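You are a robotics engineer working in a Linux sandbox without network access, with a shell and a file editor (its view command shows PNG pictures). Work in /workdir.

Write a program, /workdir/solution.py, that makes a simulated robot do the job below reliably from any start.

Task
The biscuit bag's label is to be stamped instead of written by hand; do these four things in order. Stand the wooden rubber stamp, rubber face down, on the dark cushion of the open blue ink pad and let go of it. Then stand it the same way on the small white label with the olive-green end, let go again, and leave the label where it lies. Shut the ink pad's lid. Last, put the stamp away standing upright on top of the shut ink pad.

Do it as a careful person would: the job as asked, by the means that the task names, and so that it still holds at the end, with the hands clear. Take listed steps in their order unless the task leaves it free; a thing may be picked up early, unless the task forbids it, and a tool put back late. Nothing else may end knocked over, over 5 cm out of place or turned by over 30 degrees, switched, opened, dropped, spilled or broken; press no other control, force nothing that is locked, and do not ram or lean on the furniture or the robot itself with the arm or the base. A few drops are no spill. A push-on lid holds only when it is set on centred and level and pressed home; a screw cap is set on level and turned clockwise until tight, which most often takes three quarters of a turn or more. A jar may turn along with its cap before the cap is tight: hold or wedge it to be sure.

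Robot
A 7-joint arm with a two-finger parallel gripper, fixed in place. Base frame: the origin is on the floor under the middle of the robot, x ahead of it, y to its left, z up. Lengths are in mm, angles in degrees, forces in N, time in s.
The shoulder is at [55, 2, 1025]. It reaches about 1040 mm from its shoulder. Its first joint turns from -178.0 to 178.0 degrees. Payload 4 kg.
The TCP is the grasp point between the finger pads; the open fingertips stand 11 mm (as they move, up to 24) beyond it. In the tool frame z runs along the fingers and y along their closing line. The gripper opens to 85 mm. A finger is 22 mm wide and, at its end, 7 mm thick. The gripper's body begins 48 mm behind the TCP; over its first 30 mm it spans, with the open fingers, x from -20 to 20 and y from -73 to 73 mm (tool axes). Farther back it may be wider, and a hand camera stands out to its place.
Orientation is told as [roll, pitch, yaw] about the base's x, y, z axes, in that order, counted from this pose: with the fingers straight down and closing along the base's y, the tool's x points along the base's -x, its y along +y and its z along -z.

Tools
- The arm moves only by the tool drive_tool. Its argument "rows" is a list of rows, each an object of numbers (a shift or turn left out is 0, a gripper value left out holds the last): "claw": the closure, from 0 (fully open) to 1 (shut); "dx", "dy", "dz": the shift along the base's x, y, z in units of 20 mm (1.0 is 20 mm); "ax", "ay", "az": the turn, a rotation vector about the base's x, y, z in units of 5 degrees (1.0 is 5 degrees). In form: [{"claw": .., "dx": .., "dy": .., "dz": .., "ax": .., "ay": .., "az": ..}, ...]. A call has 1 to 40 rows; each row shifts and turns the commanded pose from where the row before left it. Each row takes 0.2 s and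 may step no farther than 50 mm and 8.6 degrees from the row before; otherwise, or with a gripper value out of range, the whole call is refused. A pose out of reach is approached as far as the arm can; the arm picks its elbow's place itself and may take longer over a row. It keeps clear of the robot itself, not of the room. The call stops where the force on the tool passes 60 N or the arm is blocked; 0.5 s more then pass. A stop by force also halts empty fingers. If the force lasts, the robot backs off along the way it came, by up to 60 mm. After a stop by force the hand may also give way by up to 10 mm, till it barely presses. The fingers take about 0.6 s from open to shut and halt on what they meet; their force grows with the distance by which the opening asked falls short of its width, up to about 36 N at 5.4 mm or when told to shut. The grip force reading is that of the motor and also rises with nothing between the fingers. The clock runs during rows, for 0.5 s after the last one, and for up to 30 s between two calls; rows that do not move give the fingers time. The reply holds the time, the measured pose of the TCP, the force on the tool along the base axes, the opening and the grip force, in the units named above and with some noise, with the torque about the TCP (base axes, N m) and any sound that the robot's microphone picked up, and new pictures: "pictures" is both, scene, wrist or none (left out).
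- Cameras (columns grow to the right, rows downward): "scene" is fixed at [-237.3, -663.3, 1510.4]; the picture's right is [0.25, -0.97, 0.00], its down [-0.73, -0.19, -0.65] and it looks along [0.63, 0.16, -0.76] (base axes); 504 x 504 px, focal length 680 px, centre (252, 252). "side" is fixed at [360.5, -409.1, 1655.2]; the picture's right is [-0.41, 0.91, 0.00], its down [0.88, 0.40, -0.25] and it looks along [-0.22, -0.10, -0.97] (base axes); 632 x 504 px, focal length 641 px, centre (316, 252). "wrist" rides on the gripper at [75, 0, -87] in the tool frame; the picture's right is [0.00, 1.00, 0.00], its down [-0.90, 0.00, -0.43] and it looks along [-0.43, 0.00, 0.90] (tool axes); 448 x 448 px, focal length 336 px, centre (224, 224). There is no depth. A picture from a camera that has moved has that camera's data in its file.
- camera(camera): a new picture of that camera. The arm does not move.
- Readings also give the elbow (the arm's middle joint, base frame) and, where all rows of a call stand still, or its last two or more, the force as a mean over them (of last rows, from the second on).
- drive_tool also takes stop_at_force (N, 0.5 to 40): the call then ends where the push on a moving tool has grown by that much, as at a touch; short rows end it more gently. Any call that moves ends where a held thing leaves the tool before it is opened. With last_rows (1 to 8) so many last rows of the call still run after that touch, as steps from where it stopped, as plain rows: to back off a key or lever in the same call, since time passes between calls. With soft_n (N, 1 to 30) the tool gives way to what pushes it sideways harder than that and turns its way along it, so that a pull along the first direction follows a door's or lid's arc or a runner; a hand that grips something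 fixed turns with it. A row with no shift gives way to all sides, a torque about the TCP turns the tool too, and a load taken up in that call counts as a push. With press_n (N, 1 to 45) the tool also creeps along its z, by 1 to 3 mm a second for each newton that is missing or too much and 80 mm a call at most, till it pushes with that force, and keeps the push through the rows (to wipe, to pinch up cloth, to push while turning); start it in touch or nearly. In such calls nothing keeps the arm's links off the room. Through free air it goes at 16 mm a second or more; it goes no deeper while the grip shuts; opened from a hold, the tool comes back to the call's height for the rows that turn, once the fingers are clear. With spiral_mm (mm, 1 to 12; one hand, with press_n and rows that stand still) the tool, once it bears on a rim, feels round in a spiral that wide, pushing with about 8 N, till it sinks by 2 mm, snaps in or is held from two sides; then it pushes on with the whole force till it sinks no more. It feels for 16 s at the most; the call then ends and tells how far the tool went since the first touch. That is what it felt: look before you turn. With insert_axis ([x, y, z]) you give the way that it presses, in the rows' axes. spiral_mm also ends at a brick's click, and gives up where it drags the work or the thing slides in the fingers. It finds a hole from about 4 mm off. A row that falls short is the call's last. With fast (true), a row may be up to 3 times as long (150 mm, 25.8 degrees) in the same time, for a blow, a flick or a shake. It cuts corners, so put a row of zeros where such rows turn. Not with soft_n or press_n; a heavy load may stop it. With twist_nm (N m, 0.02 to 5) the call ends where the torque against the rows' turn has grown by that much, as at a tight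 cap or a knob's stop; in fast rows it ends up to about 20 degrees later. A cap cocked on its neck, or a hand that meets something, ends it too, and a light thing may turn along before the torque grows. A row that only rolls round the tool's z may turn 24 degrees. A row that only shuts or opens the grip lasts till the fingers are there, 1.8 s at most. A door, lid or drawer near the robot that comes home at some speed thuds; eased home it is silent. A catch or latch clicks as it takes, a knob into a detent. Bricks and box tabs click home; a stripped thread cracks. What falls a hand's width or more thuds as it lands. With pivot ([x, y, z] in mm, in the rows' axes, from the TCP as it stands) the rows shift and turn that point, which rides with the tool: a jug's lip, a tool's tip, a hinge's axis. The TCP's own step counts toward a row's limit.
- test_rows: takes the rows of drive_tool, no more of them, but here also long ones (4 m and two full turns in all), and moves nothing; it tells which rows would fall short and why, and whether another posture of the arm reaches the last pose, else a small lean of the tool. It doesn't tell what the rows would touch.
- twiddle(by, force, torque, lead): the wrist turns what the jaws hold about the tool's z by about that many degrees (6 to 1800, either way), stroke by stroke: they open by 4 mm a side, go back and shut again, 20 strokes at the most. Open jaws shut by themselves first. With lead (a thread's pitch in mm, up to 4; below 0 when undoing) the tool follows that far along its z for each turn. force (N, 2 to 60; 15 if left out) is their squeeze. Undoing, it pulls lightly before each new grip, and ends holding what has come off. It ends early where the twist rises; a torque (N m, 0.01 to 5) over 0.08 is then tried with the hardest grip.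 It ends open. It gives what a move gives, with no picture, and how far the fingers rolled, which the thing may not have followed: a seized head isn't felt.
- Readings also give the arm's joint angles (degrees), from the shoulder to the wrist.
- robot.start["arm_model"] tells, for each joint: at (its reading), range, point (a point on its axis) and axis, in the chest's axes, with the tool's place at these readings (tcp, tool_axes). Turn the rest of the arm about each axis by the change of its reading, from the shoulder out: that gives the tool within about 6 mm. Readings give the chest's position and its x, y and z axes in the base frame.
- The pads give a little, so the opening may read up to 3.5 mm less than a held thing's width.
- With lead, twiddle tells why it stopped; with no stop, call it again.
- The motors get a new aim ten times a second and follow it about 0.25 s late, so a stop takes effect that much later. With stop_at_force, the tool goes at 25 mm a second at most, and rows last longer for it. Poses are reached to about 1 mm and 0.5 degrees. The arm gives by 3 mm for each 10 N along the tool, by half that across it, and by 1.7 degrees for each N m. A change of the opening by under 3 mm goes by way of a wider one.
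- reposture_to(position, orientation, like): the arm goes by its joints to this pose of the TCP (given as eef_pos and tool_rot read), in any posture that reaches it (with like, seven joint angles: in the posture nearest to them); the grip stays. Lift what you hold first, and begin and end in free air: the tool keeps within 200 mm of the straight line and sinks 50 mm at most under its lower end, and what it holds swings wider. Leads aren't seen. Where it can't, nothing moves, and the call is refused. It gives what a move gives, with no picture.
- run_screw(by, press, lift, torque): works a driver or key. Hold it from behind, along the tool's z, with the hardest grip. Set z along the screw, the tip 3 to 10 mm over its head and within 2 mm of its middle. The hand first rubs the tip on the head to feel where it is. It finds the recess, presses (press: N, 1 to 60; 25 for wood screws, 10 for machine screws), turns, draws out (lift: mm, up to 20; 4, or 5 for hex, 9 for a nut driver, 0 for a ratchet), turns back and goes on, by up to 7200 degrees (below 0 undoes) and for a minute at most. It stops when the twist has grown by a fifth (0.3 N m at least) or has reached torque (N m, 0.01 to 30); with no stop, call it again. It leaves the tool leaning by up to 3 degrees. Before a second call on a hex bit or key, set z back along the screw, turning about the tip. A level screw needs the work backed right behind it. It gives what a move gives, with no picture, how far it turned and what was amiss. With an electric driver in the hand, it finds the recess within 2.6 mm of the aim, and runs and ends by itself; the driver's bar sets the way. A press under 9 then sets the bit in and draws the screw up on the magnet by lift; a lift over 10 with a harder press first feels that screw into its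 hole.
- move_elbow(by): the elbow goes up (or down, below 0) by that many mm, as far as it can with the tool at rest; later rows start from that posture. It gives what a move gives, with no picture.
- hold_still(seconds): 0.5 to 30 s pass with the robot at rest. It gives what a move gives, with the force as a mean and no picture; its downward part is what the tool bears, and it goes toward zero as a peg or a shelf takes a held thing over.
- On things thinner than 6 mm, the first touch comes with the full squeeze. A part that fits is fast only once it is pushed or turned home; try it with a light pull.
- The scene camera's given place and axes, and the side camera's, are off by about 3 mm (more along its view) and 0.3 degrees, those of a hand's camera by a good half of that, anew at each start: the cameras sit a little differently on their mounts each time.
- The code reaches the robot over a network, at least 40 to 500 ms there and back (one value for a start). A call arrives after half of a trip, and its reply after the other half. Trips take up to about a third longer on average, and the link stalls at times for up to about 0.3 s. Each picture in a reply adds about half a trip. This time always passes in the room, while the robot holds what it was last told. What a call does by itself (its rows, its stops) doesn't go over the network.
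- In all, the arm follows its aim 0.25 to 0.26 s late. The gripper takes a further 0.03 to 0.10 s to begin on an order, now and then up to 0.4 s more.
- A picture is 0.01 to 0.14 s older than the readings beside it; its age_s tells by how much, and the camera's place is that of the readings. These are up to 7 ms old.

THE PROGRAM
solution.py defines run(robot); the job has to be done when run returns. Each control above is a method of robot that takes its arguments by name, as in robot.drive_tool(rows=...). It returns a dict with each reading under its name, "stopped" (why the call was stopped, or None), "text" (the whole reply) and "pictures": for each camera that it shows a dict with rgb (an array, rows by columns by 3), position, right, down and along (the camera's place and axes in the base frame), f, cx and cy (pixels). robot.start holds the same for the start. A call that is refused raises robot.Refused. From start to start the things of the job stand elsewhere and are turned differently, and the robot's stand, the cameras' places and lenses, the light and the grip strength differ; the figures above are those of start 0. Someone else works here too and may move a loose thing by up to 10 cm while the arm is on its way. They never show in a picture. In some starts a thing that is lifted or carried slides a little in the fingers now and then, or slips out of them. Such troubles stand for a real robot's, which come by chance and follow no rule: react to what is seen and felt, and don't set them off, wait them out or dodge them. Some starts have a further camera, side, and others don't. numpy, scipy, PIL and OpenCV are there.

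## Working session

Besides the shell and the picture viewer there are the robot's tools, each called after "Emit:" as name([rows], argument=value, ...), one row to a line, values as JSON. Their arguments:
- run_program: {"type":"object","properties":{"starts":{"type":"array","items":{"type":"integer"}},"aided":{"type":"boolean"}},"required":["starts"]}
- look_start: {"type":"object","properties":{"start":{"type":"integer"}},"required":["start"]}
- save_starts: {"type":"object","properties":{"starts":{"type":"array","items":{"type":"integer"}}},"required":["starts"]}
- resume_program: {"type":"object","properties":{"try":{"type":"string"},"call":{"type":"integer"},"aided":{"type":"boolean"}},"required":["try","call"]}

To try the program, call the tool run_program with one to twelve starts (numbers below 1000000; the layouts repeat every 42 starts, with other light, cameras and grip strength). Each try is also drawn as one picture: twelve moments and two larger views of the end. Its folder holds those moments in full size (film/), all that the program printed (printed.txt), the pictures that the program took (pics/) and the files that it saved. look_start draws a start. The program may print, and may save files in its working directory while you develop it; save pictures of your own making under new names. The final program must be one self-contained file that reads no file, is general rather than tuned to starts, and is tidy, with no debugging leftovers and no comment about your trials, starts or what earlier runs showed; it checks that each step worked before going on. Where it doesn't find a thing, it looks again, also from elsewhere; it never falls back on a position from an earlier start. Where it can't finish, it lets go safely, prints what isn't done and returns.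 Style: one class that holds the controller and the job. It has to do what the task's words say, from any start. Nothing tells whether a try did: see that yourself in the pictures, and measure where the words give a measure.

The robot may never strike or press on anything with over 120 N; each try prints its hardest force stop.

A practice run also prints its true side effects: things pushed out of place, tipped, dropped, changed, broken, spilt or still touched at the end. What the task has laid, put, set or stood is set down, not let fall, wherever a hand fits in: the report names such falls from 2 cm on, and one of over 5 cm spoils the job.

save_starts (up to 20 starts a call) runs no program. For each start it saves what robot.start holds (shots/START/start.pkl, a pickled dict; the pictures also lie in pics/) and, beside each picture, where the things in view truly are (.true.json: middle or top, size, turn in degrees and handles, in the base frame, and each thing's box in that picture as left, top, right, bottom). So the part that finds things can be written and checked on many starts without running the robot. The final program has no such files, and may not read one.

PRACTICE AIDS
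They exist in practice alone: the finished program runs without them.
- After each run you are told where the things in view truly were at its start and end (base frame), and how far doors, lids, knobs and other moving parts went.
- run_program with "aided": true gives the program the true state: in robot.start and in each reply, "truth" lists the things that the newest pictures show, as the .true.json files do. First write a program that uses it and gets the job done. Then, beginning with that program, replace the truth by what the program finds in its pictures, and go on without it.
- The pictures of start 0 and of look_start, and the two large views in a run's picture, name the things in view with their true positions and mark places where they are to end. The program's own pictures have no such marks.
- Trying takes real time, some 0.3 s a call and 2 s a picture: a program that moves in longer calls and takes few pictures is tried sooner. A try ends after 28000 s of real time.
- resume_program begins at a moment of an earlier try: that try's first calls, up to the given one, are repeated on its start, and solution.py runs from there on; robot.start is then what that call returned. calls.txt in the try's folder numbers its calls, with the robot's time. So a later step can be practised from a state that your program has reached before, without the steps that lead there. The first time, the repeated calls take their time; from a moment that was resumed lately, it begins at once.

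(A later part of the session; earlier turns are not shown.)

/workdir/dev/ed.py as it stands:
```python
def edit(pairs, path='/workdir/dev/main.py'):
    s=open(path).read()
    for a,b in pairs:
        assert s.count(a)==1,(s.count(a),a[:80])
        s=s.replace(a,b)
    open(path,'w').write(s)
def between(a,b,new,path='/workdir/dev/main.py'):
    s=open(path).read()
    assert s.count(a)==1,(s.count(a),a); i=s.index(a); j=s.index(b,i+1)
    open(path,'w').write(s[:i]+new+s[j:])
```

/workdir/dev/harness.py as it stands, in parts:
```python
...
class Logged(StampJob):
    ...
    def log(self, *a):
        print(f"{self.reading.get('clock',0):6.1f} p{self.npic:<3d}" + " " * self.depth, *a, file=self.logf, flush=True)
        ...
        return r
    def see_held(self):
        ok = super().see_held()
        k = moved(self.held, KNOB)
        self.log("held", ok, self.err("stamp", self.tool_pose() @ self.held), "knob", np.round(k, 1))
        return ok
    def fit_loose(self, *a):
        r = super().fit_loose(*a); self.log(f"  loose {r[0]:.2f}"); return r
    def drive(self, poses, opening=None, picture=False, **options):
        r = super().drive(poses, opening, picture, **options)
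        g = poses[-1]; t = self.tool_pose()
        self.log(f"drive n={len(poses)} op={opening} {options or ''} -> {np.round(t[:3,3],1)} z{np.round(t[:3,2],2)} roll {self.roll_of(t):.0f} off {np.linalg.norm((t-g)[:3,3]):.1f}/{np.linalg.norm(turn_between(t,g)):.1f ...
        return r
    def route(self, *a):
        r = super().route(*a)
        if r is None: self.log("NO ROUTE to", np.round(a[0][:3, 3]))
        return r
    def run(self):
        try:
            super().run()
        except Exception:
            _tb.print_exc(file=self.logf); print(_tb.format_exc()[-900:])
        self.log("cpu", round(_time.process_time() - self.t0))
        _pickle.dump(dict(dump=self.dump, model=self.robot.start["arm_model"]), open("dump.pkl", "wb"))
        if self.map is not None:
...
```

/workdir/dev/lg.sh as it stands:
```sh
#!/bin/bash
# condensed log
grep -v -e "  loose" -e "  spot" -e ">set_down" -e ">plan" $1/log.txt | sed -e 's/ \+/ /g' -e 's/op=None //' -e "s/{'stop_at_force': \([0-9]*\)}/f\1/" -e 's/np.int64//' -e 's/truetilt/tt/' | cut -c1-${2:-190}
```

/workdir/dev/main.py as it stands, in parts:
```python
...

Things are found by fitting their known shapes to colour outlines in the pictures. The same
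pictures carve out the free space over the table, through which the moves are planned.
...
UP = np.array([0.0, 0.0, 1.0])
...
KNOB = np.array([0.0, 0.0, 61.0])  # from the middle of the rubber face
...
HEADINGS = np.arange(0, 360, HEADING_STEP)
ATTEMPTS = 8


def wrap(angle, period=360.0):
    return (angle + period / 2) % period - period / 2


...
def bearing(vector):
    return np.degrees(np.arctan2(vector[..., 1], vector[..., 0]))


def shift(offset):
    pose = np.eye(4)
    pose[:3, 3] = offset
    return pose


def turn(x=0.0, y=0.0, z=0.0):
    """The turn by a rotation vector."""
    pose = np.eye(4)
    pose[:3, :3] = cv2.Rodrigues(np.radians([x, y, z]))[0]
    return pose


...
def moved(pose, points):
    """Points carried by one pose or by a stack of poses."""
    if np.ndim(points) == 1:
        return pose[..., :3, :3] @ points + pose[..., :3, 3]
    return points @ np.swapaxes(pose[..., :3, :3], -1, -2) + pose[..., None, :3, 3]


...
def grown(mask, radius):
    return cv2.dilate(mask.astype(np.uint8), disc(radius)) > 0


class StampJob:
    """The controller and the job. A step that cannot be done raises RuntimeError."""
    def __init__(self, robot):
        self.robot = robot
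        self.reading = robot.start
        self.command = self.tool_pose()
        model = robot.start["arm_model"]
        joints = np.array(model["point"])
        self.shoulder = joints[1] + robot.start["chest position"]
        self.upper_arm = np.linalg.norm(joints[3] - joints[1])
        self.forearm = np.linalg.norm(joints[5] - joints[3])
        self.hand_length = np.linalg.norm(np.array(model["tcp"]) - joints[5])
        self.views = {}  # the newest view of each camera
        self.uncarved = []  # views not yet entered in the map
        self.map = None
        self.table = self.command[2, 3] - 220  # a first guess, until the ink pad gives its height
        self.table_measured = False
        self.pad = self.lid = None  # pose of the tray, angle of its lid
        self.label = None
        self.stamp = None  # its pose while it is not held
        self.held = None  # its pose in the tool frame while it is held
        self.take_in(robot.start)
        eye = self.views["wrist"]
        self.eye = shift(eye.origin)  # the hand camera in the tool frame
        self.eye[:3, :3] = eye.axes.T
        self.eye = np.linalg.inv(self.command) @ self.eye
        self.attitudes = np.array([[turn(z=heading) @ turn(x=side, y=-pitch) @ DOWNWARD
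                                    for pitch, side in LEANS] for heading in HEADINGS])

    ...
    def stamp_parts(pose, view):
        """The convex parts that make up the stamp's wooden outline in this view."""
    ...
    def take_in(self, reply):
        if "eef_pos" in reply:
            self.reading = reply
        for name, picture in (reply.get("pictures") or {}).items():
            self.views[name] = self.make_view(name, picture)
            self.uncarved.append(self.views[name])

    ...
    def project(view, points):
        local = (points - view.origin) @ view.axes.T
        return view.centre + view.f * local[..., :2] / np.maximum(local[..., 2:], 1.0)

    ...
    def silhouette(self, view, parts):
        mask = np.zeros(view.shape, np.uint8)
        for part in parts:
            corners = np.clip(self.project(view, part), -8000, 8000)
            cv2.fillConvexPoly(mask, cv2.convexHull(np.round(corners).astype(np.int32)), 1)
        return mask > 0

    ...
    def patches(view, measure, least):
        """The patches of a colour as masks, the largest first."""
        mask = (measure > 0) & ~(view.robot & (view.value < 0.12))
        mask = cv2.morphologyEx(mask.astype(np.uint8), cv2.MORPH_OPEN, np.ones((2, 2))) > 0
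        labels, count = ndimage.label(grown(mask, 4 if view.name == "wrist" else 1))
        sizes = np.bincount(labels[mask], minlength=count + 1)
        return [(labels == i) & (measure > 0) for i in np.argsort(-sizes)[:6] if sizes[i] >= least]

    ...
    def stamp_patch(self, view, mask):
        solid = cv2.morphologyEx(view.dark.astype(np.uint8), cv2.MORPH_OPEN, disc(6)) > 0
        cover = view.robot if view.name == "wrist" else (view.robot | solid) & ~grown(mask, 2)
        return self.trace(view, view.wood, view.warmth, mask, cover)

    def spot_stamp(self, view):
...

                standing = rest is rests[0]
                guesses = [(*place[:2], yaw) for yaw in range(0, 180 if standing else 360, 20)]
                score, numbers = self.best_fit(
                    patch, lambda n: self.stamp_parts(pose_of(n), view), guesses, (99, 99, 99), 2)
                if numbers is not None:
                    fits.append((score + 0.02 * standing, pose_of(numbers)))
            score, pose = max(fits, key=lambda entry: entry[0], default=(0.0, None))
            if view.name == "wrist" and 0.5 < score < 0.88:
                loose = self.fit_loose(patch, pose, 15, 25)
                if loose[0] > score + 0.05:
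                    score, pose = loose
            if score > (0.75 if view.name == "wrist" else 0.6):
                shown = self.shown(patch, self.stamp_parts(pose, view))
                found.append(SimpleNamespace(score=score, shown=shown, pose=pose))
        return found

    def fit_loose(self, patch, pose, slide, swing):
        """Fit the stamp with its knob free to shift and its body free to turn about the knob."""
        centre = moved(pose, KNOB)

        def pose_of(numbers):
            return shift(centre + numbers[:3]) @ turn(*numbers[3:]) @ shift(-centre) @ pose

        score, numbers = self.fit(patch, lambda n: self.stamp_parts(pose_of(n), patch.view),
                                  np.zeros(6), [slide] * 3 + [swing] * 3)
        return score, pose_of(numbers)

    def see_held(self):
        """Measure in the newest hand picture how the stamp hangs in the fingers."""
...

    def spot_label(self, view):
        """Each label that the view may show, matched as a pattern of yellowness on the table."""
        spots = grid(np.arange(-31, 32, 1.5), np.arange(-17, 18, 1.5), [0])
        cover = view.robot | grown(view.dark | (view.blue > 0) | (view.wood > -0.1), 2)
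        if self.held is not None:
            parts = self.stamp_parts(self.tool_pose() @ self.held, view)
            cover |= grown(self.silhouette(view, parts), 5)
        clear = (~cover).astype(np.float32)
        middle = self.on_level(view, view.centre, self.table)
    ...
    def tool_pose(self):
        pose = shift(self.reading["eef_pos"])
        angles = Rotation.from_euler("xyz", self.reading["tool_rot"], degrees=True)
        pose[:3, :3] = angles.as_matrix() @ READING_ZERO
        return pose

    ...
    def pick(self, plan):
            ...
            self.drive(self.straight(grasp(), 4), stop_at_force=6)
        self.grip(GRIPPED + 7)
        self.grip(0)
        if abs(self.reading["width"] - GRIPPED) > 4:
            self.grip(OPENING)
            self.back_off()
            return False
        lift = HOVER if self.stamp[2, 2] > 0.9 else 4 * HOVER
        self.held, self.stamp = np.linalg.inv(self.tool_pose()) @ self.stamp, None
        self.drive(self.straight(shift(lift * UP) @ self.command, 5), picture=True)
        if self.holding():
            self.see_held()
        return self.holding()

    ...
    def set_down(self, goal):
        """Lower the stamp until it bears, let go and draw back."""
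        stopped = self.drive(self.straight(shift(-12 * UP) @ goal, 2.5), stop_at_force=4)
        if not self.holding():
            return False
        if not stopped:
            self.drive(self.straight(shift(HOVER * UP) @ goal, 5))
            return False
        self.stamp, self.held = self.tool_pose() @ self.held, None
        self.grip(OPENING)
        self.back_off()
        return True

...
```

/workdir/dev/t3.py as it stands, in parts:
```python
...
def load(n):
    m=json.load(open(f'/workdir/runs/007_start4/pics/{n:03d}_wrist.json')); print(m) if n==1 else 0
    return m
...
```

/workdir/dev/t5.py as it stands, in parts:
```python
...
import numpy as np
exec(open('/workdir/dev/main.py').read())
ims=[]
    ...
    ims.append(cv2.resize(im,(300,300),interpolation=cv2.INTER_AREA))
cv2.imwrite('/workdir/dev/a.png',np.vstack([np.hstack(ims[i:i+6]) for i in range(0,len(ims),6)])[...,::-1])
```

Emit:
run_program(starts=[1,25,29,32,38,39,41,21], aided=true)

```text
start 1: the program ran to its end; ended at 160 s after 54 calls; force stops 0; side effects: none; picture: runs/009_start1/film.png
truly, at the start (base frame, mm): rubber stamp middle [60.0, -482.0, 789.0], turned -26.0 degrees; ink pad middle [384.0, -805.0, 757.0], turned -42.0 degrees; sticky label middle [63.0, -706.0, 752.0], turned 76.0 degrees; ink pad lid middle [422.0, -763.0, 788.0], turned to 115.1 degrees (shut 0.0, open 180.0); tongs middle [655.0, -335.0, 765.0], turned -129.0 degrees; pillow biscuit middle [766.0, -383.0, 759.0], turned -20.0 degrees; kitchen scale tare button middle [624.0, -568.0, 769.0], slid to -0.0 (shut 0.0, open 2.0); pillow biscuit middle [784.0, -366.0, 759.0], turned -72.0 degrees; pillow biscuit middle [782.0, -401.0, 759.0], turned -52.0 degrees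; pillow biscuit middle [800.0, -343.0, 759.0], turned -46.0 degrees
truly, at the end (base frame, mm): rubber stamp middle [383.0, -806.0, 805.0], turned -41.0 degrees; ink pad middle [383.0, -807.0, 757.0], turned -42.0 degrees; sticky label middle [63.0, -706.0, 752.0], turned 76.0 degrees; ink pad lid middle [383.0, -807.0, 765.0], turned to -0.0 degrees (shut 0.0, open 180.0); blue marker pen middle [207.0, -778.0, 822.0], turned -102.0 degrees; blue marker cap middle [196.0, -789.0, 768.0], turned -102.0 degrees; mesh pen holder middle [168.0, -779.0, 796.0], turned -131.0 degrees; backing paper middle [63.0, -706.0, 750.0], turned 76.0 degrees; kitchen scale tare button middle [624.0, -568.0, 769.0], slid to -0.0 (shut 0.0, open 2.0); kitchen scale middle [725.0, -583.0, 759.0], turned -131.0 degrees
truly, parts that move: ink pad lid turns from 0 (shut) to 180 (open) degrees: 115.1 at the start, -0 to 115.2 on the way, -0 at the end; kitchen scale tare button slides from 0 (shut) to 2 (open) mm: -0 at the start, -0 to -0 on the way, -0 at the end
Done: find the ink pad, the label and the stamp.
Done: stand the stamp on the cushion.
Done: stand the stamp on the label.
Done: shut the lid.
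Done: stand the stamp on the shut ink pad.

start 25: the program ran to its end; ended at 159 s after 48 calls; force stops 0; side effects: none; picture: runs/009_start25/film.png
truly, at the start (base frame, mm): rubber stamp middle [71.0, -516.0, 789.0], turned 54.0 degrees; ink pad middle [203.0, -456.0, 757.0], turned 69.0 degrees; sticky label middle [122.0, -634.0, 752.0], turned -12.0 degrees; ink pad lid middle [149.0, -436.0, 788.0], turned to 115.1 degrees (shut 0.0, open 180.0); backing paper middle [122.0, -634.0, 750.0], turned -12.0 degrees; blue marker pen middle [123.0, -791.0, 822.0], turned -102.0 degrees; mesh pen holder middle [85.0, -792.0, 796.0], turned -131.0 degrees
truly, at the end (base frame, mm): rubber stamp middle [203.0, -451.0, 805.0], turned 70.0 degrees; ink pad middle [204.0, -456.0, 757.0], turned 70.0 degrees; sticky label middle [122.0, -634.0, 752.0], turned -13.0 degrees; ink pad lid middle [204.0, -456.0, 765.0], turned to -0.0 degrees (shut 0.0, open 180.0); backing paper middle [122.0, -634.0, 750.0], turned -13.0 degrees; blue marker pen middle [123.0, -791.0, 822.0], turned -102.0 degrees; mesh pen holder middle [85.0, -792.0, 796.0], turned -131.0 degrees
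truly, parts that move: ink pad lid turns from 0 (shut) to 180 (open) degrees: 115.1 at the start, -0 to 115.2 on the way, -0 at the end; kitchen scale tare button slides from 0 (shut) to 2 (open) mm: -0 at the start, -0 to -0 on the way, -0 at the end
Done: find the ink pad, the label and the stamp.
Done: stand the stamp on the cushion.
Done: stand the stamp on the label.
Done: shut the lid.
Done: stand the stamp on the shut ink pad.

start 29: the program ran to its end; ended at 209 s after 67 calls; force stops 0; side effects: none; picture: runs/009_start29/film.png
truly, at the start (base frame, mm): rubber stamp middle [536.0, -329.0, 789.0], turned 19.0 degrees; ink pad middle [837.0, -298.0, 757.0], turned -33.0 degrees; sticky label middle [566.0, -447.0, 752.0], turned 124.0 degrees; ink pad lid middle [868.0, -249.0, 788.0], turned to 115.1 degrees (shut 0.0, open 180.0); tongs middle [700.0, 225.0, 765.0], turned -84.0 degrees
truly, at the end (base frame, mm): rubber stamp middle [839.0, -299.0, 805.0], turned -43.0 degrees; ink pad middle [837.0, -300.0, 757.0], turned -32.0 degrees; sticky label middle [566.0, -447.0, 752.0], turned 124.0 degrees; ink pad lid middle [837.0, -300.0, 765.0], turned to -0.0 degrees (shut 0.0, open 180.0); blue marker pen middle [696.0, -452.0, 822.0], turned -57.0 degrees; blue marker cap middle [696.0, -467.0, 768.0], turned -57.0 degrees; mesh pen holder middle [670.0, -479.0, 796.0], turned -86.0 degrees; backing paper middle [566.0, -447.0, 750.0], turned 124.0 degrees; kitchen scale tare button middle [843.0, 39.0, 769.0], slid to -0.0 (shut 0.0, open 2.0)
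truly, parts that move: ink pad lid turns from 0 (shut) to 180 (open) degrees: 115.1 at the start, -0 to 115.2 on the way, -0 at the end; kitchen scale tare button slides from 0 (shut) to 2 (open) mm: -0 at the start, -0 to -0 on the way, -0 at the end
Done: find the ink pad, the label and the stamp.
The stamp has left the fingers.
Done: stand the stamp on the cushion.
Done: stand the stamp on the label.
Done: shut the lid.
Done: stand the stamp on the shut ink pad.

start 32: the program ran to its end; ended at 166 s after 53 calls; force stops 0; side effects: none; picture: runs/009_start32/film.png
truly, at the start (base frame, mm): rubber stamp middle [479.0, -426.0, 789.0], turned 51.0 degrees; ink pad middle [779.0, -371.0, 757.0], turned 8.0 degrees; sticky label middle [502.0, -685.0, 752.0], turned 100.0 degrees; ink pad lid middle [771.0, -314.0, 788.0], turned to 115.1 degrees (shut 0.0, open 180.0)
truly, at the end (base frame, mm): rubber stamp middle [781.0, -372.0, 805.0], turned -14.0 degrees; ink pad middle [780.0, -373.0, 757.0], turned 9.0 degrees; sticky label middle [502.0, -685.0, 752.0], turned 100.0 degrees; ink pad lid middle [780.0, -373.0, 765.0], turned to -0.0 degrees (shut 0.0, open 180.0); blue marker pen middle [646.0, -595.0, 822.0], turned -57.0 degrees; blue marker cap middle [646.0, -610.0, 768.0], turned -57.0 degrees; mesh pen holder middle [620.0, -622.0, 796.0], turned -86.0 degrees; backing paper middle [502.0, -685.0, 750.0], turned 100.0 degrees; kitchen scale tare button middle [793.0, -11.0, 769.0], slid to -0.0 (shut 0.0, open 2.0)
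truly, parts that move: ink pad lid turns from 0 (shut) to 180 (open) degrees: 115.1 at the start, -0 to 115.2 on the way, -0 at the end; kitchen scale tare button slides from 0 (shut) to 2 (open) mm: -0 at the start, -0 to -0 on the way, -0 at the end
Done: find the ink pad, the label and the stamp.
Done: stand the stamp on the cushion.
Done: stand the stamp on the label.
Done: shut the lid.
Done: stand the stamp on the shut ink pad.

start 38: the program ran to its end; ended at 154 s after 51 calls; force stops 0; side effects: none; picture: runs/009_start38/film.png
truly, at the start (base frame, mm): rubber stamp middle [62.0, -475.0, 789.0], turned 156.0 degrees; ink pad middle [337.0, -540.0, 757.0], turned 35.0 degrees; sticky label middle [23.0, -641.0, 752.0], turned 110.0 degrees; ink pad lid middle [304.0, -492.0, 788.0], turned to 115.1 degrees (shut 0.0, open 180.0); backing paper middle [23.0, -641.0, 750.0], turned 110.0 degrees; blue marker pen middle [108.0, -736.0, 822.0], turned -102.0 degrees; mesh pen holder middle [69.0, -737.0, 796.0], turned -131.0 degrees
truly, at the end (base frame, mm): rubber stamp middle [339.0, -541.0, 805.0], turned -145.0 degrees; ink pad middle [338.0, -542.0, 757.0], turned 35.0 degrees; sticky label middle [23.0, -641.0, 752.0], turned 110.0 degrees; ink pad lid middle [338.0, -542.0, 765.0], turned to -0.0 degrees (shut 0.0, open 180.0); blue marker pen middle [108.0, -736.0, 822.0], turned -102.0 degrees; kitchen scale tare button middle [553.0, -498.0, 769.0], slid to -0.0 (shut 0.0, open 2.0); mesh pen holder middle [69.0, -737.0, 796.0], turned -131.0 degrees; backing paper middle [23.0, -641.0, 750.0], turned 110.0 degrees; kitchen scale middle [654.0, -513.0, 759.0], turned -131.0 degrees; tongs middle [584.0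, -265.0, 765.0], turned -129.0 degrees
truly, parts that move: ink pad lid turns from 0 (shut) to 180 (open) degrees: 115.1 at the start, -0 to 115.2 on the way, -0 at the end; kitchen scale tare button slides from 0 (shut) to 2 (open) mm: -0 at the start, -0 to -0 on the way, -0 at the end
Done: find the ink pad, the label and the stamp.
Done: stand the stamp on the cushion.
Done: stand the stamp on the label.
Done: shut the lid.
Done: stand the stamp on the shut ink pad.

start 39: the program ran to its end; ended at 197 s after 55 calls; force stops 0; side effects: none; picture: runs/009_start39/film.png
truly, at the start (base frame, mm): rubber stamp middle [85.0, -578.0, 789.0], turned 115.0 degrees; ink pad middle [236.0, -545.0, 757.0], turned 14.0 degrees; sticky label middle [44.0, -833.0, 752.0], turned -151.0 degrees; ink pad lid middle [222.0, -489.0, 788.0], turned to 115.1 degrees (shut 0.0, open 180.0); blue marker pen middle [156.0, -758.0, 822.0], turned -102.0 degrees; mesh pen holder middle [118.0, -759.0, 796.0], turned -131.0 degrees; blue marker cap middle [145.0, -769.0, 768.0], turned -102.0 degrees
truly, at the end (base frame, mm): rubber stamp middle [239.0, -546.0, 805.0], turned 4.0 degrees; ink pad middle [237.0, -548.0, 757.0], turned 13.0 degrees; sticky label middle [44.0, -833.0, 752.0], turned -151.0 degrees; ink pad lid middle [237.0, -548.0, 765.0], turned to -0.0 degrees (shut 0.0, open 180.0); blue marker pen middle [156.0, -758.0, 822.0], turned -102.0 degrees; mesh pen holder middle [118.0, -759.0, 796.0], turned -131.0 degrees; blue marker cap middle [145.0, -769.0, 768.0], turned -102.0 degrees; backing paper middle [44.0, -833.0, 750.0], turned -151.0 degrees
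truly, parts that move: ink pad lid turns from 0 (shut) to 180 (open) degrees: 115.1 at the start, -0 to 115.2 on the way, -0 at the end; kitchen scale tare button slides from 0 (shut) to 2 (open) mm: -0 at the start, -0 to -0 on the way, -0 at the end
Done: find the ink pad, the label and the stamp.
Done: stand the stamp on the cushion.
Done: stand the stamp on the label.
Done: shut the lid.
Done: stand the stamp on the shut ink pad.

start 41: the program ran to its end; ended at 154 s after 52 calls; force stops 0; side effects: none; picture: runs/009_start41/film.png
truly, at the start (base frame, mm): rubber stamp middle [132.0, -552.0, 789.0], turned -139.0 degrees; ink pad middle [199.0, -634.0, 757.0], turned 18.0 degrees; sticky label middle [67.0, -684.0, 752.0], turned -27.0 degrees; ink pad lid middle [182.0, -579.0, 788.0], turned to 115.1 degrees (shut 0.0, open 180.0); backing paper middle [67.0, -684.0, 750.0], turned -27.0 degrees; blue marker pen middle [149.0, -765.0, 822.0], turned -102.0 degrees; mesh pen holder middle [111.0, -766.0, 796.0], turned -131.0 degrees; blue marker cap middle [138.0, -776.0, 768.0], turned -102.0 degrees
truly, at the end (base frame, mm): rubber stamp middle [199.0, -639.0, 805.0], turned -162.0 degrees; ink pad middle [201.0, -639.0, 757.0], turned 18.0 degrees; sticky label middle [68.0, -683.0, 752.0], turned -26.0 degrees; ink pad lid middle [201.0, -639.0, 765.0], turned to -0.0 degrees (shut 0.0, open 180.0); blue marker pen middle [149.0, -765.0, 822.0], turned -102.0 degrees; mesh pen holder middle [111.0, -766.0, 796.0], turned -131.0 degrees; backing paper middle [68.0, -683.0, 750.0], turned -26.0 degrees; blue marker cap middle [138.0, -776.0, 768.0], turned -102.0 degrees; pillow biscuit middle [-172.0, -866.0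, 767.0], turned -22.0 degrees; chocolate tart middle [-161.0, -873.0, 756.0], turned -117.0 degrees; pillow biscuit middle [-191.0, -841.0, 755.0], turned -114.0 degrees; pillow biscuit middle [-182.0, -857.0, 755.0], turned -29.0 degrees
truly, parts that move: ink pad lid turns from 0 (shut) to 180 (open) degrees: 115.1 at the start, -0 to 115.2 on the way, -0 at the end; kitchen scale tare button slides from 0 (shut) to 2 (open) mm: -0 at the start, -0 to -0 on the way, -0 at the end
Done: find the ink pad, the label and the stamp.
Done: stand the stamp on the cushion.
Done: stand the stamp on the label.
Done: shut the lid.
Done: stand the stamp on the shut ink pad.

start 21: the program ran to its end; ended at 171 s after 52 calls; force stops 0; side effects: none; picture: runs/009_start21/film.png
truly, at the start (base frame, mm): rubber stamp middle [134.0, -549.0, 789.0], turned 73.0 degrees; ink pad middle [281.0, -685.0, 757.0], turned 63.0 degrees; sticky label middle [94.0, -745.0, 752.0], turned -115.0 degrees; ink pad lid middle [229.0, -659.0, 788.0], turned to 115.1 degrees (shut 0.0, open 180.0); backing paper middle [94.0, -745.0, 750.0], turned -115.0 degrees
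truly, at the end (base frame, mm): rubber stamp middle [284.0, -689.0, 805.0], turned 61.0 degrees; ink pad middle [285.0, -687.0, 757.0], turned 62.0 degrees; sticky label middle [91.0, -749.0, 752.0], turned -119.0 degrees; ink pad lid middle [285.0, -687.0, 765.0], turned to -0.0 degrees (shut 0.0, open 180.0); blue marker pen middle [179.0, -806.0, 822.0], turned -102.0 degrees; mesh pen holder middle [141.0, -807.0, 796.0], turned -131.0 degrees; blue marker cap middle [168.0, -817.0, 768.0], turned -102.0 degrees; backing paper middle [91.0, -749.0, 750.0], turned -119.0 degrees; kitchen scale tare button middle [624.0, -568.0, 769.0], slid to -0.0 (shut 0.0, open 2.0)
truly, parts that move: ink pad lid turns from 0 (shut) to 180 (open) degrees: 115.1 at the start, -0 to 115.2 on the way, -0 at the end; kitchen scale tare button slides from 0 (shut) to 2 (open) mm: -0 at the start, -0 to -0 on the way, -0 at the end
Done: find the ink pad, the label and the stamp.
Done: stand the stamp on the cushion.
Done: stand the stamp on the label.
Done: shut the lid.
Done: stand the stamp on the shut ink pad.
```

```bash
cd /workdir; cat > dev/ev.py <<'EOF'
import sys,re,pickle,numpy as np
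for r in sys.argv[1:]:
    L=open(r+'/log.txt').read().splitlines()
    ev=[re.sub(r' +',' ',l)[:110] for l in L if ('MOVED' in l and 'ink pad' not in l) or 'False' in l and ('<' in l and 'has_moved' not in l or 'held' in l) or 'NO ROUTE' in l or 'None' in l and '<plan' in l or 'left' in l or 'raise_elbow' in l or '<has_moved True' in l or 'plan_raising' in l]
    D=pickle.load(open(r+'/dump.pkl','rb'))['dump']
    out=[]; prev=None; tr={}
    for d in D:
        if prev is not None and prev['state']['held'] is not None and d['state']['held'] is None and 'rubber stamp' in d['fresh']:
            s=d['truth']['rubber stamp']; c=np.array(s['centre'])
            n=min(('ink pad','sticky label'),key=lambda n:np.linalg.norm((c-d['truth'][n]['centre'])[:2])); t=d['truth'][n]
            a=np.radians(t['yaw']); e=(c-t['centre'])[:2]@np.array([[np.cos(a),-np.sin(a)],[np.sin(a),np.cos(a)]])
            out.append(f"{n.split()[1]}({e[0]:.0f},{e[1]:.0f},{(s['yaw']-t['yaw']+90)%180-90:.0f}°,t{s['tilt']})")
        prev=d
    print(r.split('/')[-1],f"tab {D[-1]['state']['table']:.1f}",' '.join(out),L[-1].split()[-2:])
    for e in ev: print('    ',e)
EOF
python dev/ev.py runs/009_*; dev/lg.sh runs/009_start21 200 | sed -n '/transfer label/,/find pad/p;/transfer lid/,/place lid/p'
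```

```text
009_start1 tab 748.2 pad(1,-0,-9°,t0) label(-3,1,1°,t4) pad(-1,1,1°,t0) ['cpu', '38']
009_start21 tab 748.8 pad(0,1,1°,t0) label(-1,2,-2°,t4) pad(-2,-0,-1°,t0) ['cpu', '31']
      146.2 p32 !!! MOVED rubber stamp [96.0, -747.0, 791.0] -> [93.0, -750.0, 791.0] 
009_start25 tab 753.4 pad(3,-1,-9°,t0) label(-2,-1,-1°,t4) pad(4,3,0°,t0) ['cpu', '31']
009_start29 tab 750.4 pad(-52,-69,33°,t0) pad(1,-0,7°,t0) label(-1,-1,-2°,t4) pad(1,2,-11°,t0) ['cpu', '48']
      57.5 p12 drive n=22 op=None -> [ 737.2 -324.6 848.7] z[ 0.53 -0.03 -0.85] roll 27 off 44.3/9.4 w=0.0 g=25.9 F
      57.5 p12 <place False 0.9s
      70.2 p19 <transfer False 9.1s
009_start32 tab 749.4 pad(1,1,-19°,t0) label(-2,2,-2°,t4) pad(1,1,-23°,t0) ['cpu', '36']
009_start38 tab 752.1 pad(0,2,0°,t0) label(-3,1,-1°,t4) pad(1,0,0°,t0) ['cpu', '32']
009_start39 tab 749.4 pad(0,0,29°,t0) label(1,2,2°,t4) pad(2,1,-9°,t0) ['cpu', '35']
      31.1 p7 >raise_elbow
      109.2 p25 >raise_elbow
009_start41 tab 747.5 pad(-1,1,0°,t0) label(-2,-2,7°,t4) pad(-2,1,0°,t0) ['cpu', '31']
 66.2 p13 >transfer label
 66.2 p13 <plan_transfer {'attitude': array([ 0.26, -0.31, -0.91]), 'depth': 1, 'skew': (180)} 1.1s
 66.2 p13 >pick
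 70.5 p14 drive n=6 op=58.0 -> [ 265.7 -664.6 880.1] z[ 0.26 -0.31 -0.91] roll 27 off 0.8/0.3 w=58.2 g=0.0 F=[0.1, 0.4, 1.0] j=[-99, 56, -47, 71, 40, 46, 2] 
 70.5 p14 see stamp True [ 281. -683.8 762.8] yaw 64.5 tilt 0.0 ERR [ 1. 0.2 -1.2] 0.5 tt 0 
 74.9 p15 drive n=10 f6 -> [ 281.1 -684.3 823.9] z[ 0.26 -0.31 -0.91] roll 26 off 1.2/0.4 w=58.2 g=0.1 F=[0.0, -0.3, 0.3] j=[-96, 62, -44, 67, 41, 42, 2] 
 74.9 p15 see stamp True [ 280.4 -683.5 762.8] yaw 62.5 tilt 0.0 ERR [ 0.4 0.5 -1.2] -1.5 tt 0 
 77.5 p15 drive n=2 op=38.0 -> [ 281.1 -684.3 824.2] z[ 0.26 -0.31 -0.91] roll 26 off 1.1/0.4 w=38.1 g=0.1 F=[-0.3, -0.3, -0.6] j=[-96, 61, -44, 67, 41, 42, 2] 
 79.2 p15 drive n=2 op=0 -> [ 281. -684.4 824.3] z[ 0.26 -0.31 -0.91] roll 26 off 1.1/0.4 w=30.2 g=32.9 F=[0.0, 0.4, -0.2] j=[-96, 61, -44, 67, 41, 42, 2] 
 81.2 p16 drive n=4 -> [ 281.2 -684. 842.8] z[ 0.26 -0.31 -0.91] roll 26 off 0.7/0.3 w=30.2 g=32.6 F=[0.5, 1.1, -0.3] j=[-96, 60, -44, 67, 40, 44, 3] 
 81.2 p16 held True [ 281.5 -685. 781.2] yaw 64.8 tilt 2.8 ERR [-0.4 -0.3 -0.8] 0.8 tt 0 knob [-2.1 -0.2 -0.2]
 81.2 p16 <pick True 1.5s
 81.2 p16 >place label 180
 87.3 p17 drive n=19 -> [ 142.1 -688.7 839.6] z[ 0.24 -0.27 -0.93] roll 39 off 1.3/0.2 w=30.2 g=32.9 F=[-0.5, -0.2, -0.7] j=[-110, 61, -49, 67, 38, 50, 17] 
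 87.3 p17 held True [ 139.9 -686.5 772.7] yaw 64.8 tilt 1.5 ERR [-1.5 1.5 -6.3] 0.8 tt 3 knob [-6.5 -0.3 3.8]
 87.3 p17 see label True [ 93.9 -745.7 748.8] yaw -114.5 tilt 0.0 ERR [-0.1 -0.7 -1.2] 0.5 tt 0 
 91.8 p18 drive n=11 -> [ 97.1 -750.2 833.8] z[ 0.23 -0.25 -0.94] roll 43 off 0.7/0.2 w=30.2 g=32.5 F=[-0.4, -0.2, -0.4] j=[-107, 70, -49, 43, 35, 63, 29] 
 91.8 p18 held True [ 93.6 -746.7 763.7] yaw 64.6 tilt 1.8 ERR [-2.9 2.4 -9.3] -0.4 tt 4 knob [-9.4 -0.1 6.3]
 91.8 p18 see label False 
 91.8 p18 >has_moved label
 91.8 p20 <has_moved False 0.6s
 97.7 p20 drive n=11 f4 -> [ 98.3 -751.4 814.7] z[ 0.23 -0.23 -0.95] roll 44 off 8.0/0.8 w=30.2 g=32.8 F=[-0.2, 0.4, 0.2] j=[-106, 72, -50, 41, 38, 64, 30] STOP in row 11: the force on the tool change
 99.4 p20 drive n=2 op=58.0 -> [ 99. -751.3 814. ] z[ 0.22 -0.22 -0.95] roll 44 off 1.0/0.5 w=57.6 g=0.1 F=[0.1, 0.9, -0.3] j=[-106, 72, -50, 40, 38, 65, 30] 
 101.5 p21 drive n=5 -> [ 85.3 -736.4 871.4] z[ 0.22 -0.22 -0.95] roll 45 off 1.4/0.5 w=57.6 g=0.1 F=[0.2, -0.6, -0.1] j=[-108, 67, -50, 42, 35, 68, 30] 
 101.5 p21 <set_down True 0.0s
 101.5 p21 <place True 3.1s
 101.5 p21 see stamp True [ 95.9 -748.5 748.8] yaw 59.9 tilt 0.0 ERR [-0.1 -2.5 -3.2] -0.1 tt 4 
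 101.5 p21 see label False 
 101.5 p21 >has_moved label
 101.5 p23 <has_moved False 0.4s
 101.5 p23 <transfer True 6.6s
 101.5 p23 >find pad
 134.2 p30 >transfer lid
 134.2 p30 <plan_transfer {'attitude': array([ 0.31, -0.26, -0.91]), 'depth': 1, 'skew': (0)} 1.2s
 134.2 p30 >pick
 139.2 p31 drive n=11 op=58.0 -> [ 76.7 -732.2 864.5] z[ 0.31 -0.26 -0.91] roll 57 off 1.1/0.1 w=58.4 g=0.0 F=[-0.2, -0.6, 0.4] j=[-114, 68, -56, 48, 36, 63, 40] 
 139.2 p31 see stamp True [ 95.5 -748.5 748.8] yaw 60.1 tilt 0.0 ERR [-0.5 -2.5 -3.2] 0.1 tt 4 
 143.6 p32 drive n=10 f6 -> [ 93.6 -748.2 809.6] z[ 0.31 -0.26 -0.91] roll 55 off 1.9/0.1 w=58.4 g=0.1 F=[-0.4, 0.4, -0.6] j=[-111, 73, -54, 46, 36, 59, 40] 
 143.6 p32 see stamp True [ 95.2 -748.3 748.8] yaw 59.5 tilt 0.0 ERR [-0.8 -2.3 -3.2] -0.5 tt 4 
 146.2 p32 drive n=2 op=38.0 -> [ 93.7 -748.2 809.6] z[ 0.31 -0.26 -0.91] roll 55 off 1.8/0.2 w=38.4 g=0.1 F=[-0.1, 0.7, 0.0] j=[-111, 73, -54, 46, 36, 59, 40] 
 146.2 p32 !!! MOVED rubber stamp [96.0, -747.0, 791.0] -> [93.0, -750.0, 791.0] 
 147.9 p32 drive n=2 op=0 -> [ 93.7 -748.2 809.7] z[ 0.31 -0.26 -0.91] roll 55 off 1.8/0.1 w=30.4 g=32.9 F=[-0.2, 0.0, 0.7] j=[-111, 73, -54, 46, 36, 59, 40] 
 149.9 p33 drive n=4 -> [ 94.5 -748.3 827.7] z[ 0.31 -0.26 -0.91] roll 55 off 1.2/0.2 w=30.4 g=32.5 F=[0.1, -0.2, 1.2] j=[-111, 72, -54, 45, 36, 61, 40] 
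 149.9 p33 held True [ 92.3 -753.6 766. ] yaw 59.6 tilt 6.2 ERR [-1. 0.5 -4.2] 0.6 tt 4 knob [-1.9 -0.2 0.3]
 149.9 p33 <pick True 1.7s
 149.9 p33 >place lid 0
```

```bash
cd /workdir; cat > dev/rp.py <<'EOF'
import sys,json,pickle,types,glob,os
import numpy as np
from PIL import Image
exec(open('/workdir/dev/main.py').read())
def replay(r):
    """yield (job, entry) with views and state as they were when each picture came in"""
    P=pickle.load(open(r+'/dump.pkl','rb')); D=P['dump']
    files=sorted(glob.glob(r+'/pics/*.png')); k=0; j=None
    for n,d in enumerate(D):
        fs=files[k:k+len(d['pics'])]; k+=len(fs)
        def load(d=d,fs=fs):
            for f in fs:
                name=f.split('_')[-1][:-4]; d['pics'][name]['rgb']=np.array(Image.open(f).convert('RGB'))
            return {**d['reading'],'pictures':d['pics'],'arm_model':P['model']}
        if j is None: j=StampJob(types.SimpleNamespace(start=load()))
        def take(d=d,load=load):
            j.take_in(load()); j.uncarved=[]
            for a,v in d['state'].items(): setattr(j,a,v)
        d['n']=n+1; d['files']=fs
        yield j,d,take
def overlay(j,d,partsets,cam='wrist',pix=None):
    im=(255*(d['pics'][cam]['rgb']/255)**0.65).astype(np.uint8); im=cv2.resize(im,None,fx=2,fy=2,interpolation=cv2.INTER_CUBIC)
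    for parts,col in partsets:
        for p in parts: cv2.polylines(im,[cv2.convexHull(np.round((j.project(j.views[cam],p)+.5)*2-.5).astype(np.int32))],True,col,1)
    if pix is not None:
        for p in pix: cv2.circle(im,tuple(np.round((p+.5)*2-.5).astype(int).tolist()),1,(255,0,0),-1)
    return im
EOF
cat > dev/t6.py <<'EOF'
exec(open('/workdir/dev/rp.py').read())
ims=[]
for a in sys.argv[1:]:
    r,ns=a.split(':'); ns=list(map(int,ns.split(',')))
    for j,d,take in replay('/workdir/runs/'+r):
        if d['n'] in ns:
            take(); store=[]; o=j.fit_loose
            j.fit_loose=lambda p,*a:(store.append(p),o(p,*a))[1]
            j.see_held(); del j.fit_loose
            ims.append(overlay(j,d,[(j.stamp_parts(j.tool_pose()@j.held,j.views['wrist']),(0,255,0))],pix=store[0].pixels)[220:820,200:700])
cv2.imwrite('/workdir/dev/a.png',np.hstack(ims)[...,::-1])
EOF
python dev/t6.py 009_start21:16,17,18
```

```text
(no output)
```

View /workdir/dev/a.png

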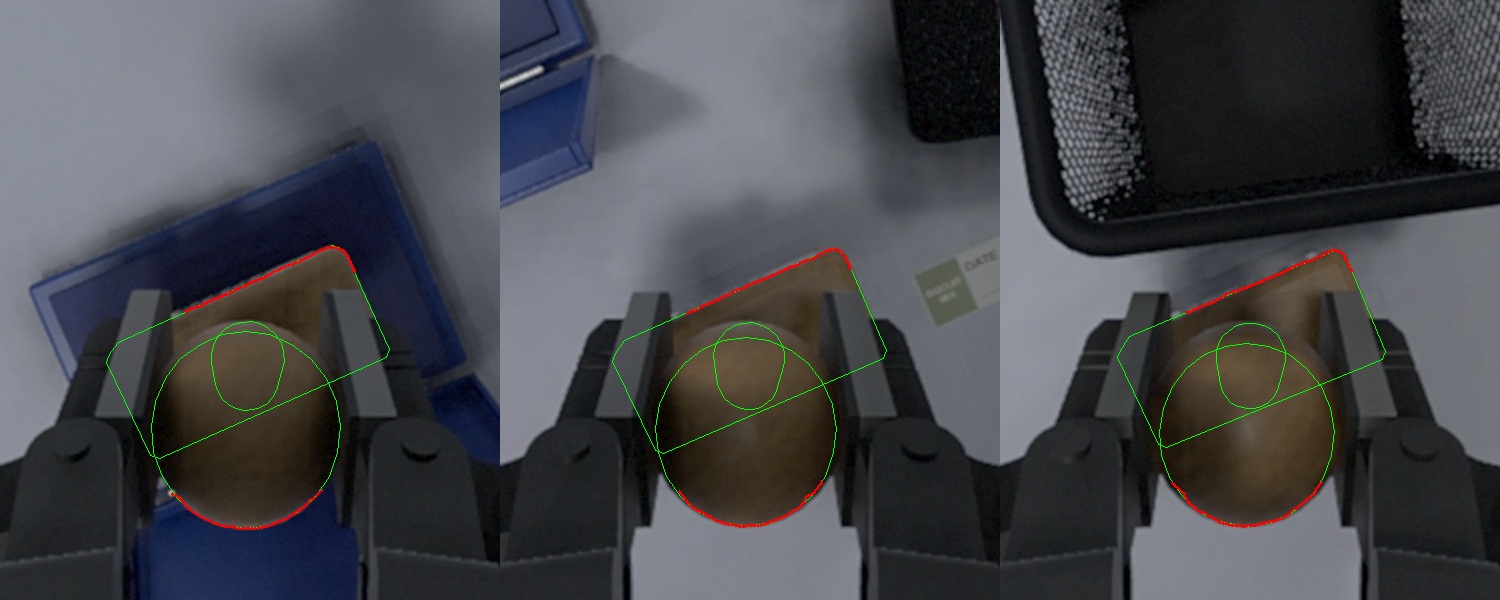

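```bash
cd /workdir; python - <<'EOF'
import sys; sys.path.insert(0,'/workdir/dev')
from ed import *
between("            if view.name == \"wrist\" and 0.5 < score < 0.88:","            if score > (0.75",'''            if view.name == "wrist" and score > 0.5:  # it may lean a little, or rest on something
                score, pose = self.fit_loose(patch, pose, (15, 15, 0.3), 2)
                loose = self.fit_loose(patch, pose, (15, 15, 15), 25) if score < 0.88 else (0, pose)
                if loose[0] > score + 0.05:
                    score, pose = loose
''')
edit([("np.zeros(6), [slide] * 3 + [swing] * 3)","np.zeros(6), [*slide, swing, swing, 10 + swing])")])
between("    def see_held(self):","    def spot_label",'''    def see_held(self):
        """Measure in the newest hand picture how far the stamp has slid or swung in the fingers."""
        view, tool = self.views["wrist"], self.tool_pose()
        near = grown(self.silhouette(view, self.stamp_parts(tool @ self.held, view)), 6)
        masks = [mask for mask in self.patches(view, view.wood, 150) if (mask & near).any()]
        patch = self.stamp_patch(view, np.any(masks, 0)) if masks else None
        if patch is None:
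            return
        pose = tool @ self.gripped
        centre = moved(pose, KNOB)
        score, best = self.fit_loose(patch, pose, SLIDE, SWING)
        guesses = [tool @ self.held, *(shift(-drop * UP) @ pose for drop in (8, 16, 26))]
        guesses += [shift(centre) @ turn(*(axis * angle)) @ shift(-centre) @ pose
                    for angle in (-25, 25, -55, 55) for axis in (tool[:3, 1], pose[:3, 2])]
        for guess in guesses:
            if score < 0.92:
                other = self.fit_loose(patch, guess, (4, 4, 4), 12)
                if other[0] > score + 0.02:
                    score, best = other
        if score > 0.7:
            self.held = np.linalg.inv(tool) @ best

''')
edit([("ATTEMPTS = 8\n","ATTEMPTS = 8\nSLIDE, SWING = (1.3, 1.3, 2.5), 5\n"),
("""        self.held = None  # its pose in the tool frame while it is held
""","""        self.held = None  # its pose in the tool frame while it is held
        self.gripped = None  # and that pose as the fingers closed
"""),
("""        self.held, self.stamp = np.linalg.inv(self.tool_pose()) @ self.stamp, None
""","""        self.held = self.gripped = np.linalg.inv(self.tool_pose()) @ self.stamp
        self.stamp = None
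"""),
("shift(-12 * UP) @ goal, 2.5)","shift(-18 * UP) @ goal, 2.5)"),
])
edit([("""        ok = super().see_held()
""","""        before = self.held; super().see_held(); ok = self.held is not before
""")],'/workdir/dev/harness.py')
EOF
cat > dev/t7.py <<'EOF'
exec(open('/workdir/dev/rp.py').read())
cases=[]
for r in sorted(glob.glob('/workdir/runs/00[89]_*')):
    g=None
    for j,d,take in replay(r):
        s=d['state']
        if s['held'] is None: g=None; continue
        if g is None: g=s['held']
        if 'wrist' in d['pics'] and 'rubber stamp' in d['fresh'] and d['reading']['width']>25:
            take(); cases.append((j,d,g,j.views['wrist'],j.reading))
print(len(cases))
for SLIDE,SWING in [((8,8,8),20),((3,3,3),10),((1.3,1.3,2.5),5),((1.3,1.3,1.3),3),((.7,.7,1.3),2),((2,2,1),2)]:
    E=[];n=0
    for j,d,g,v,rd in cases:
        j.views['wrist']=v;j.reading=rd;j.held=j.gripped=g; c=[]; o=j.fit_loose; j.fit_loose=lambda *a:(c.append(1),o(*a))[1]; j.see_held(); del j.fit_loose; n+=len(c)>1
        t=d['truth']['rubber stamp']; p=j.tool_pose()@j.held
        E.append([*(moved(p,39*UP)-t['centre']-[0,0,d['state']['table']-750]),wrap(bearing(p[:3,0])-t['yaw'],180),np.degrees(np.arccos(min(p[2,2],1)))-t['tilt']])
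    E=np.array(E); print(SLIDE,SWING,n,'mean',E.mean(0).round(1),'rms',np.sqrt((E**2).mean(0)).round(2),'max',np.abs(E).max(0).round(1))
EOF
python dev/t7.py
```

```text
131
(8, 8, 8) 20 6 mean [ 0.1  0.7  2.  -0.8  0.3] rms [1.74 2.01 3.24 3.76 1.91] max [ 6.7  8.2  8.3 34.2 13.5]
(3, 3, 3) 10 5 mean [ 0.   0.8  1.8 -0.7  0.2] rms [1.51 1.84 2.8  2.49 1.19] max [ 5.8  6.1  8.9 20.8  3.9]
(1.3, 1.3, 2.5) 5 4 mean [ 0.   0.9  1.6 -0.6  0.3] rms [1.43 1.76 2.67 2.34 1.08] max [ 4.8  5.1  9.6 20.5  3.3]
(1.3, 1.3, 1.3) 3 3 mean [ 0.   0.9  1.2 -0.6  0.3] rms [1.43 1.78 2.39 2.29 1.11] max [ 4.7  5.   9.6 20.3  2.7]
(0.7, 0.7, 1.3) 2 9 mean [ 0.   0.9  1.2 -0.7  0.5] rms [1.41 1.76 2.4  2.32 1.27] max [ 4.7  4.8  9.5 20.1  3.8]
(2, 2, 1) 2 2 mean [ 0.1  1.   0.9 -0.7  0.3] rms [1.47 1.81 2.21 2.34 1.1 ] max [ 4.7  5.   9.5 20.1  2.6]
```

```bash
cd /workdir; python - <<'EOF'
import sys; sys.path.insert(0,'/workdir/dev')
from ed import *
edit([("SLIDE, SWING = (1.3, 1.3, 2.5), 5\n",""),("self.fit_loose(patch, pose, SLIDE, SWING)","self.fit_loose(patch, pose, (1.5, 1.5, 1.3), 3)")])
EOF
cat > dev/t7.py <<'EOF'
exec(open('/workdir/dev/rp.py').read())
ims=[];E=[]
for r in sys.argv[1:]:
    g=None
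    for j,d,take in replay(r):
        s=d['state']
        if s['held'] is None: g=None; continue
        if g is None: g=s['held']
        if 'wrist' in d['pics'] and 'rubber stamp' in d['fresh'] and d['reading']['width']>25:
            take(); j.gripped=g; c=[]; o=j.fit_loose; j.fit_loose=lambda *a:(c.append((a[0],o(*a))),c[-1][1])[1]; j.see_held(); del j.fit_loose
            t=d['truth']['rubber stamp']; p=j.tool_pose()@j.held
            e=np.array([*(moved(p,39*UP)-t['centre']-[0,0,d['state']['table']-750]),wrap(bearing(p[:3,0])-t['yaw'],180),np.degrees(np.arccos(min(p[2,2],1)))-t['tilt']]); E.append(e)
            if np.abs(e).max()>6:
                print(r,d['n'],e.round(1),[round(x[1][0],2) for x in c])
                if c: ims.append(overlay(j,d,[(j.stamp_parts(p,j.views['wrist']),(0,255,0))],pix=c[0][0].pixels)[220:820,250:650])
E=np.array(E); print('rms',np.sqrt((E**2).mean(0)).round(2))
if ims: cv2.imwrite('/workdir/dev/a.png',np.hstack(ims[:5])[...,::-1])
EOF
python dev/t7.py runs/00[89]_*
```

```text
runs/008_start1 25 [-0.5 -0.   9.   0.5  0.5] [np.float64(0.97)]
runs/008_start1 26 [-0.7  1.1  9.1 -0.  -1.6] [np.float64(0.96)]
runs/008_start1 27 [-1.   1.   8.8 -0.9  0.7] [np.float64(0.95)]
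runs/008_start1 30 [-0.1  0.7  9.6  0.6  1.7] [np.float64(0.97)]
runs/008_start1 31 [-0.7  0.4  9.4  1.3  0.8] [np.float64(0.97)]
runs/009_start39 17 [-1.   0.4  0.2 -7.3 -0.1] [np.float64(0.97)]
runs/009_start41 10 [  1.2   2.7   0.2 -20.3   0.7] [np.float64(0.9), np.float64(0.9), np.float64(0.91), np.float64(0.92), np.float64(0.91), np.float64(0.91), np.float64(0.9), np.float64(0.41), np.float64(0.9), np.float64(0.3), np.float64(0.9), np.float64(0.34), np.float64(0.4)]
rms [1.44 1.78 2.39 2.29 1.1 ]
```

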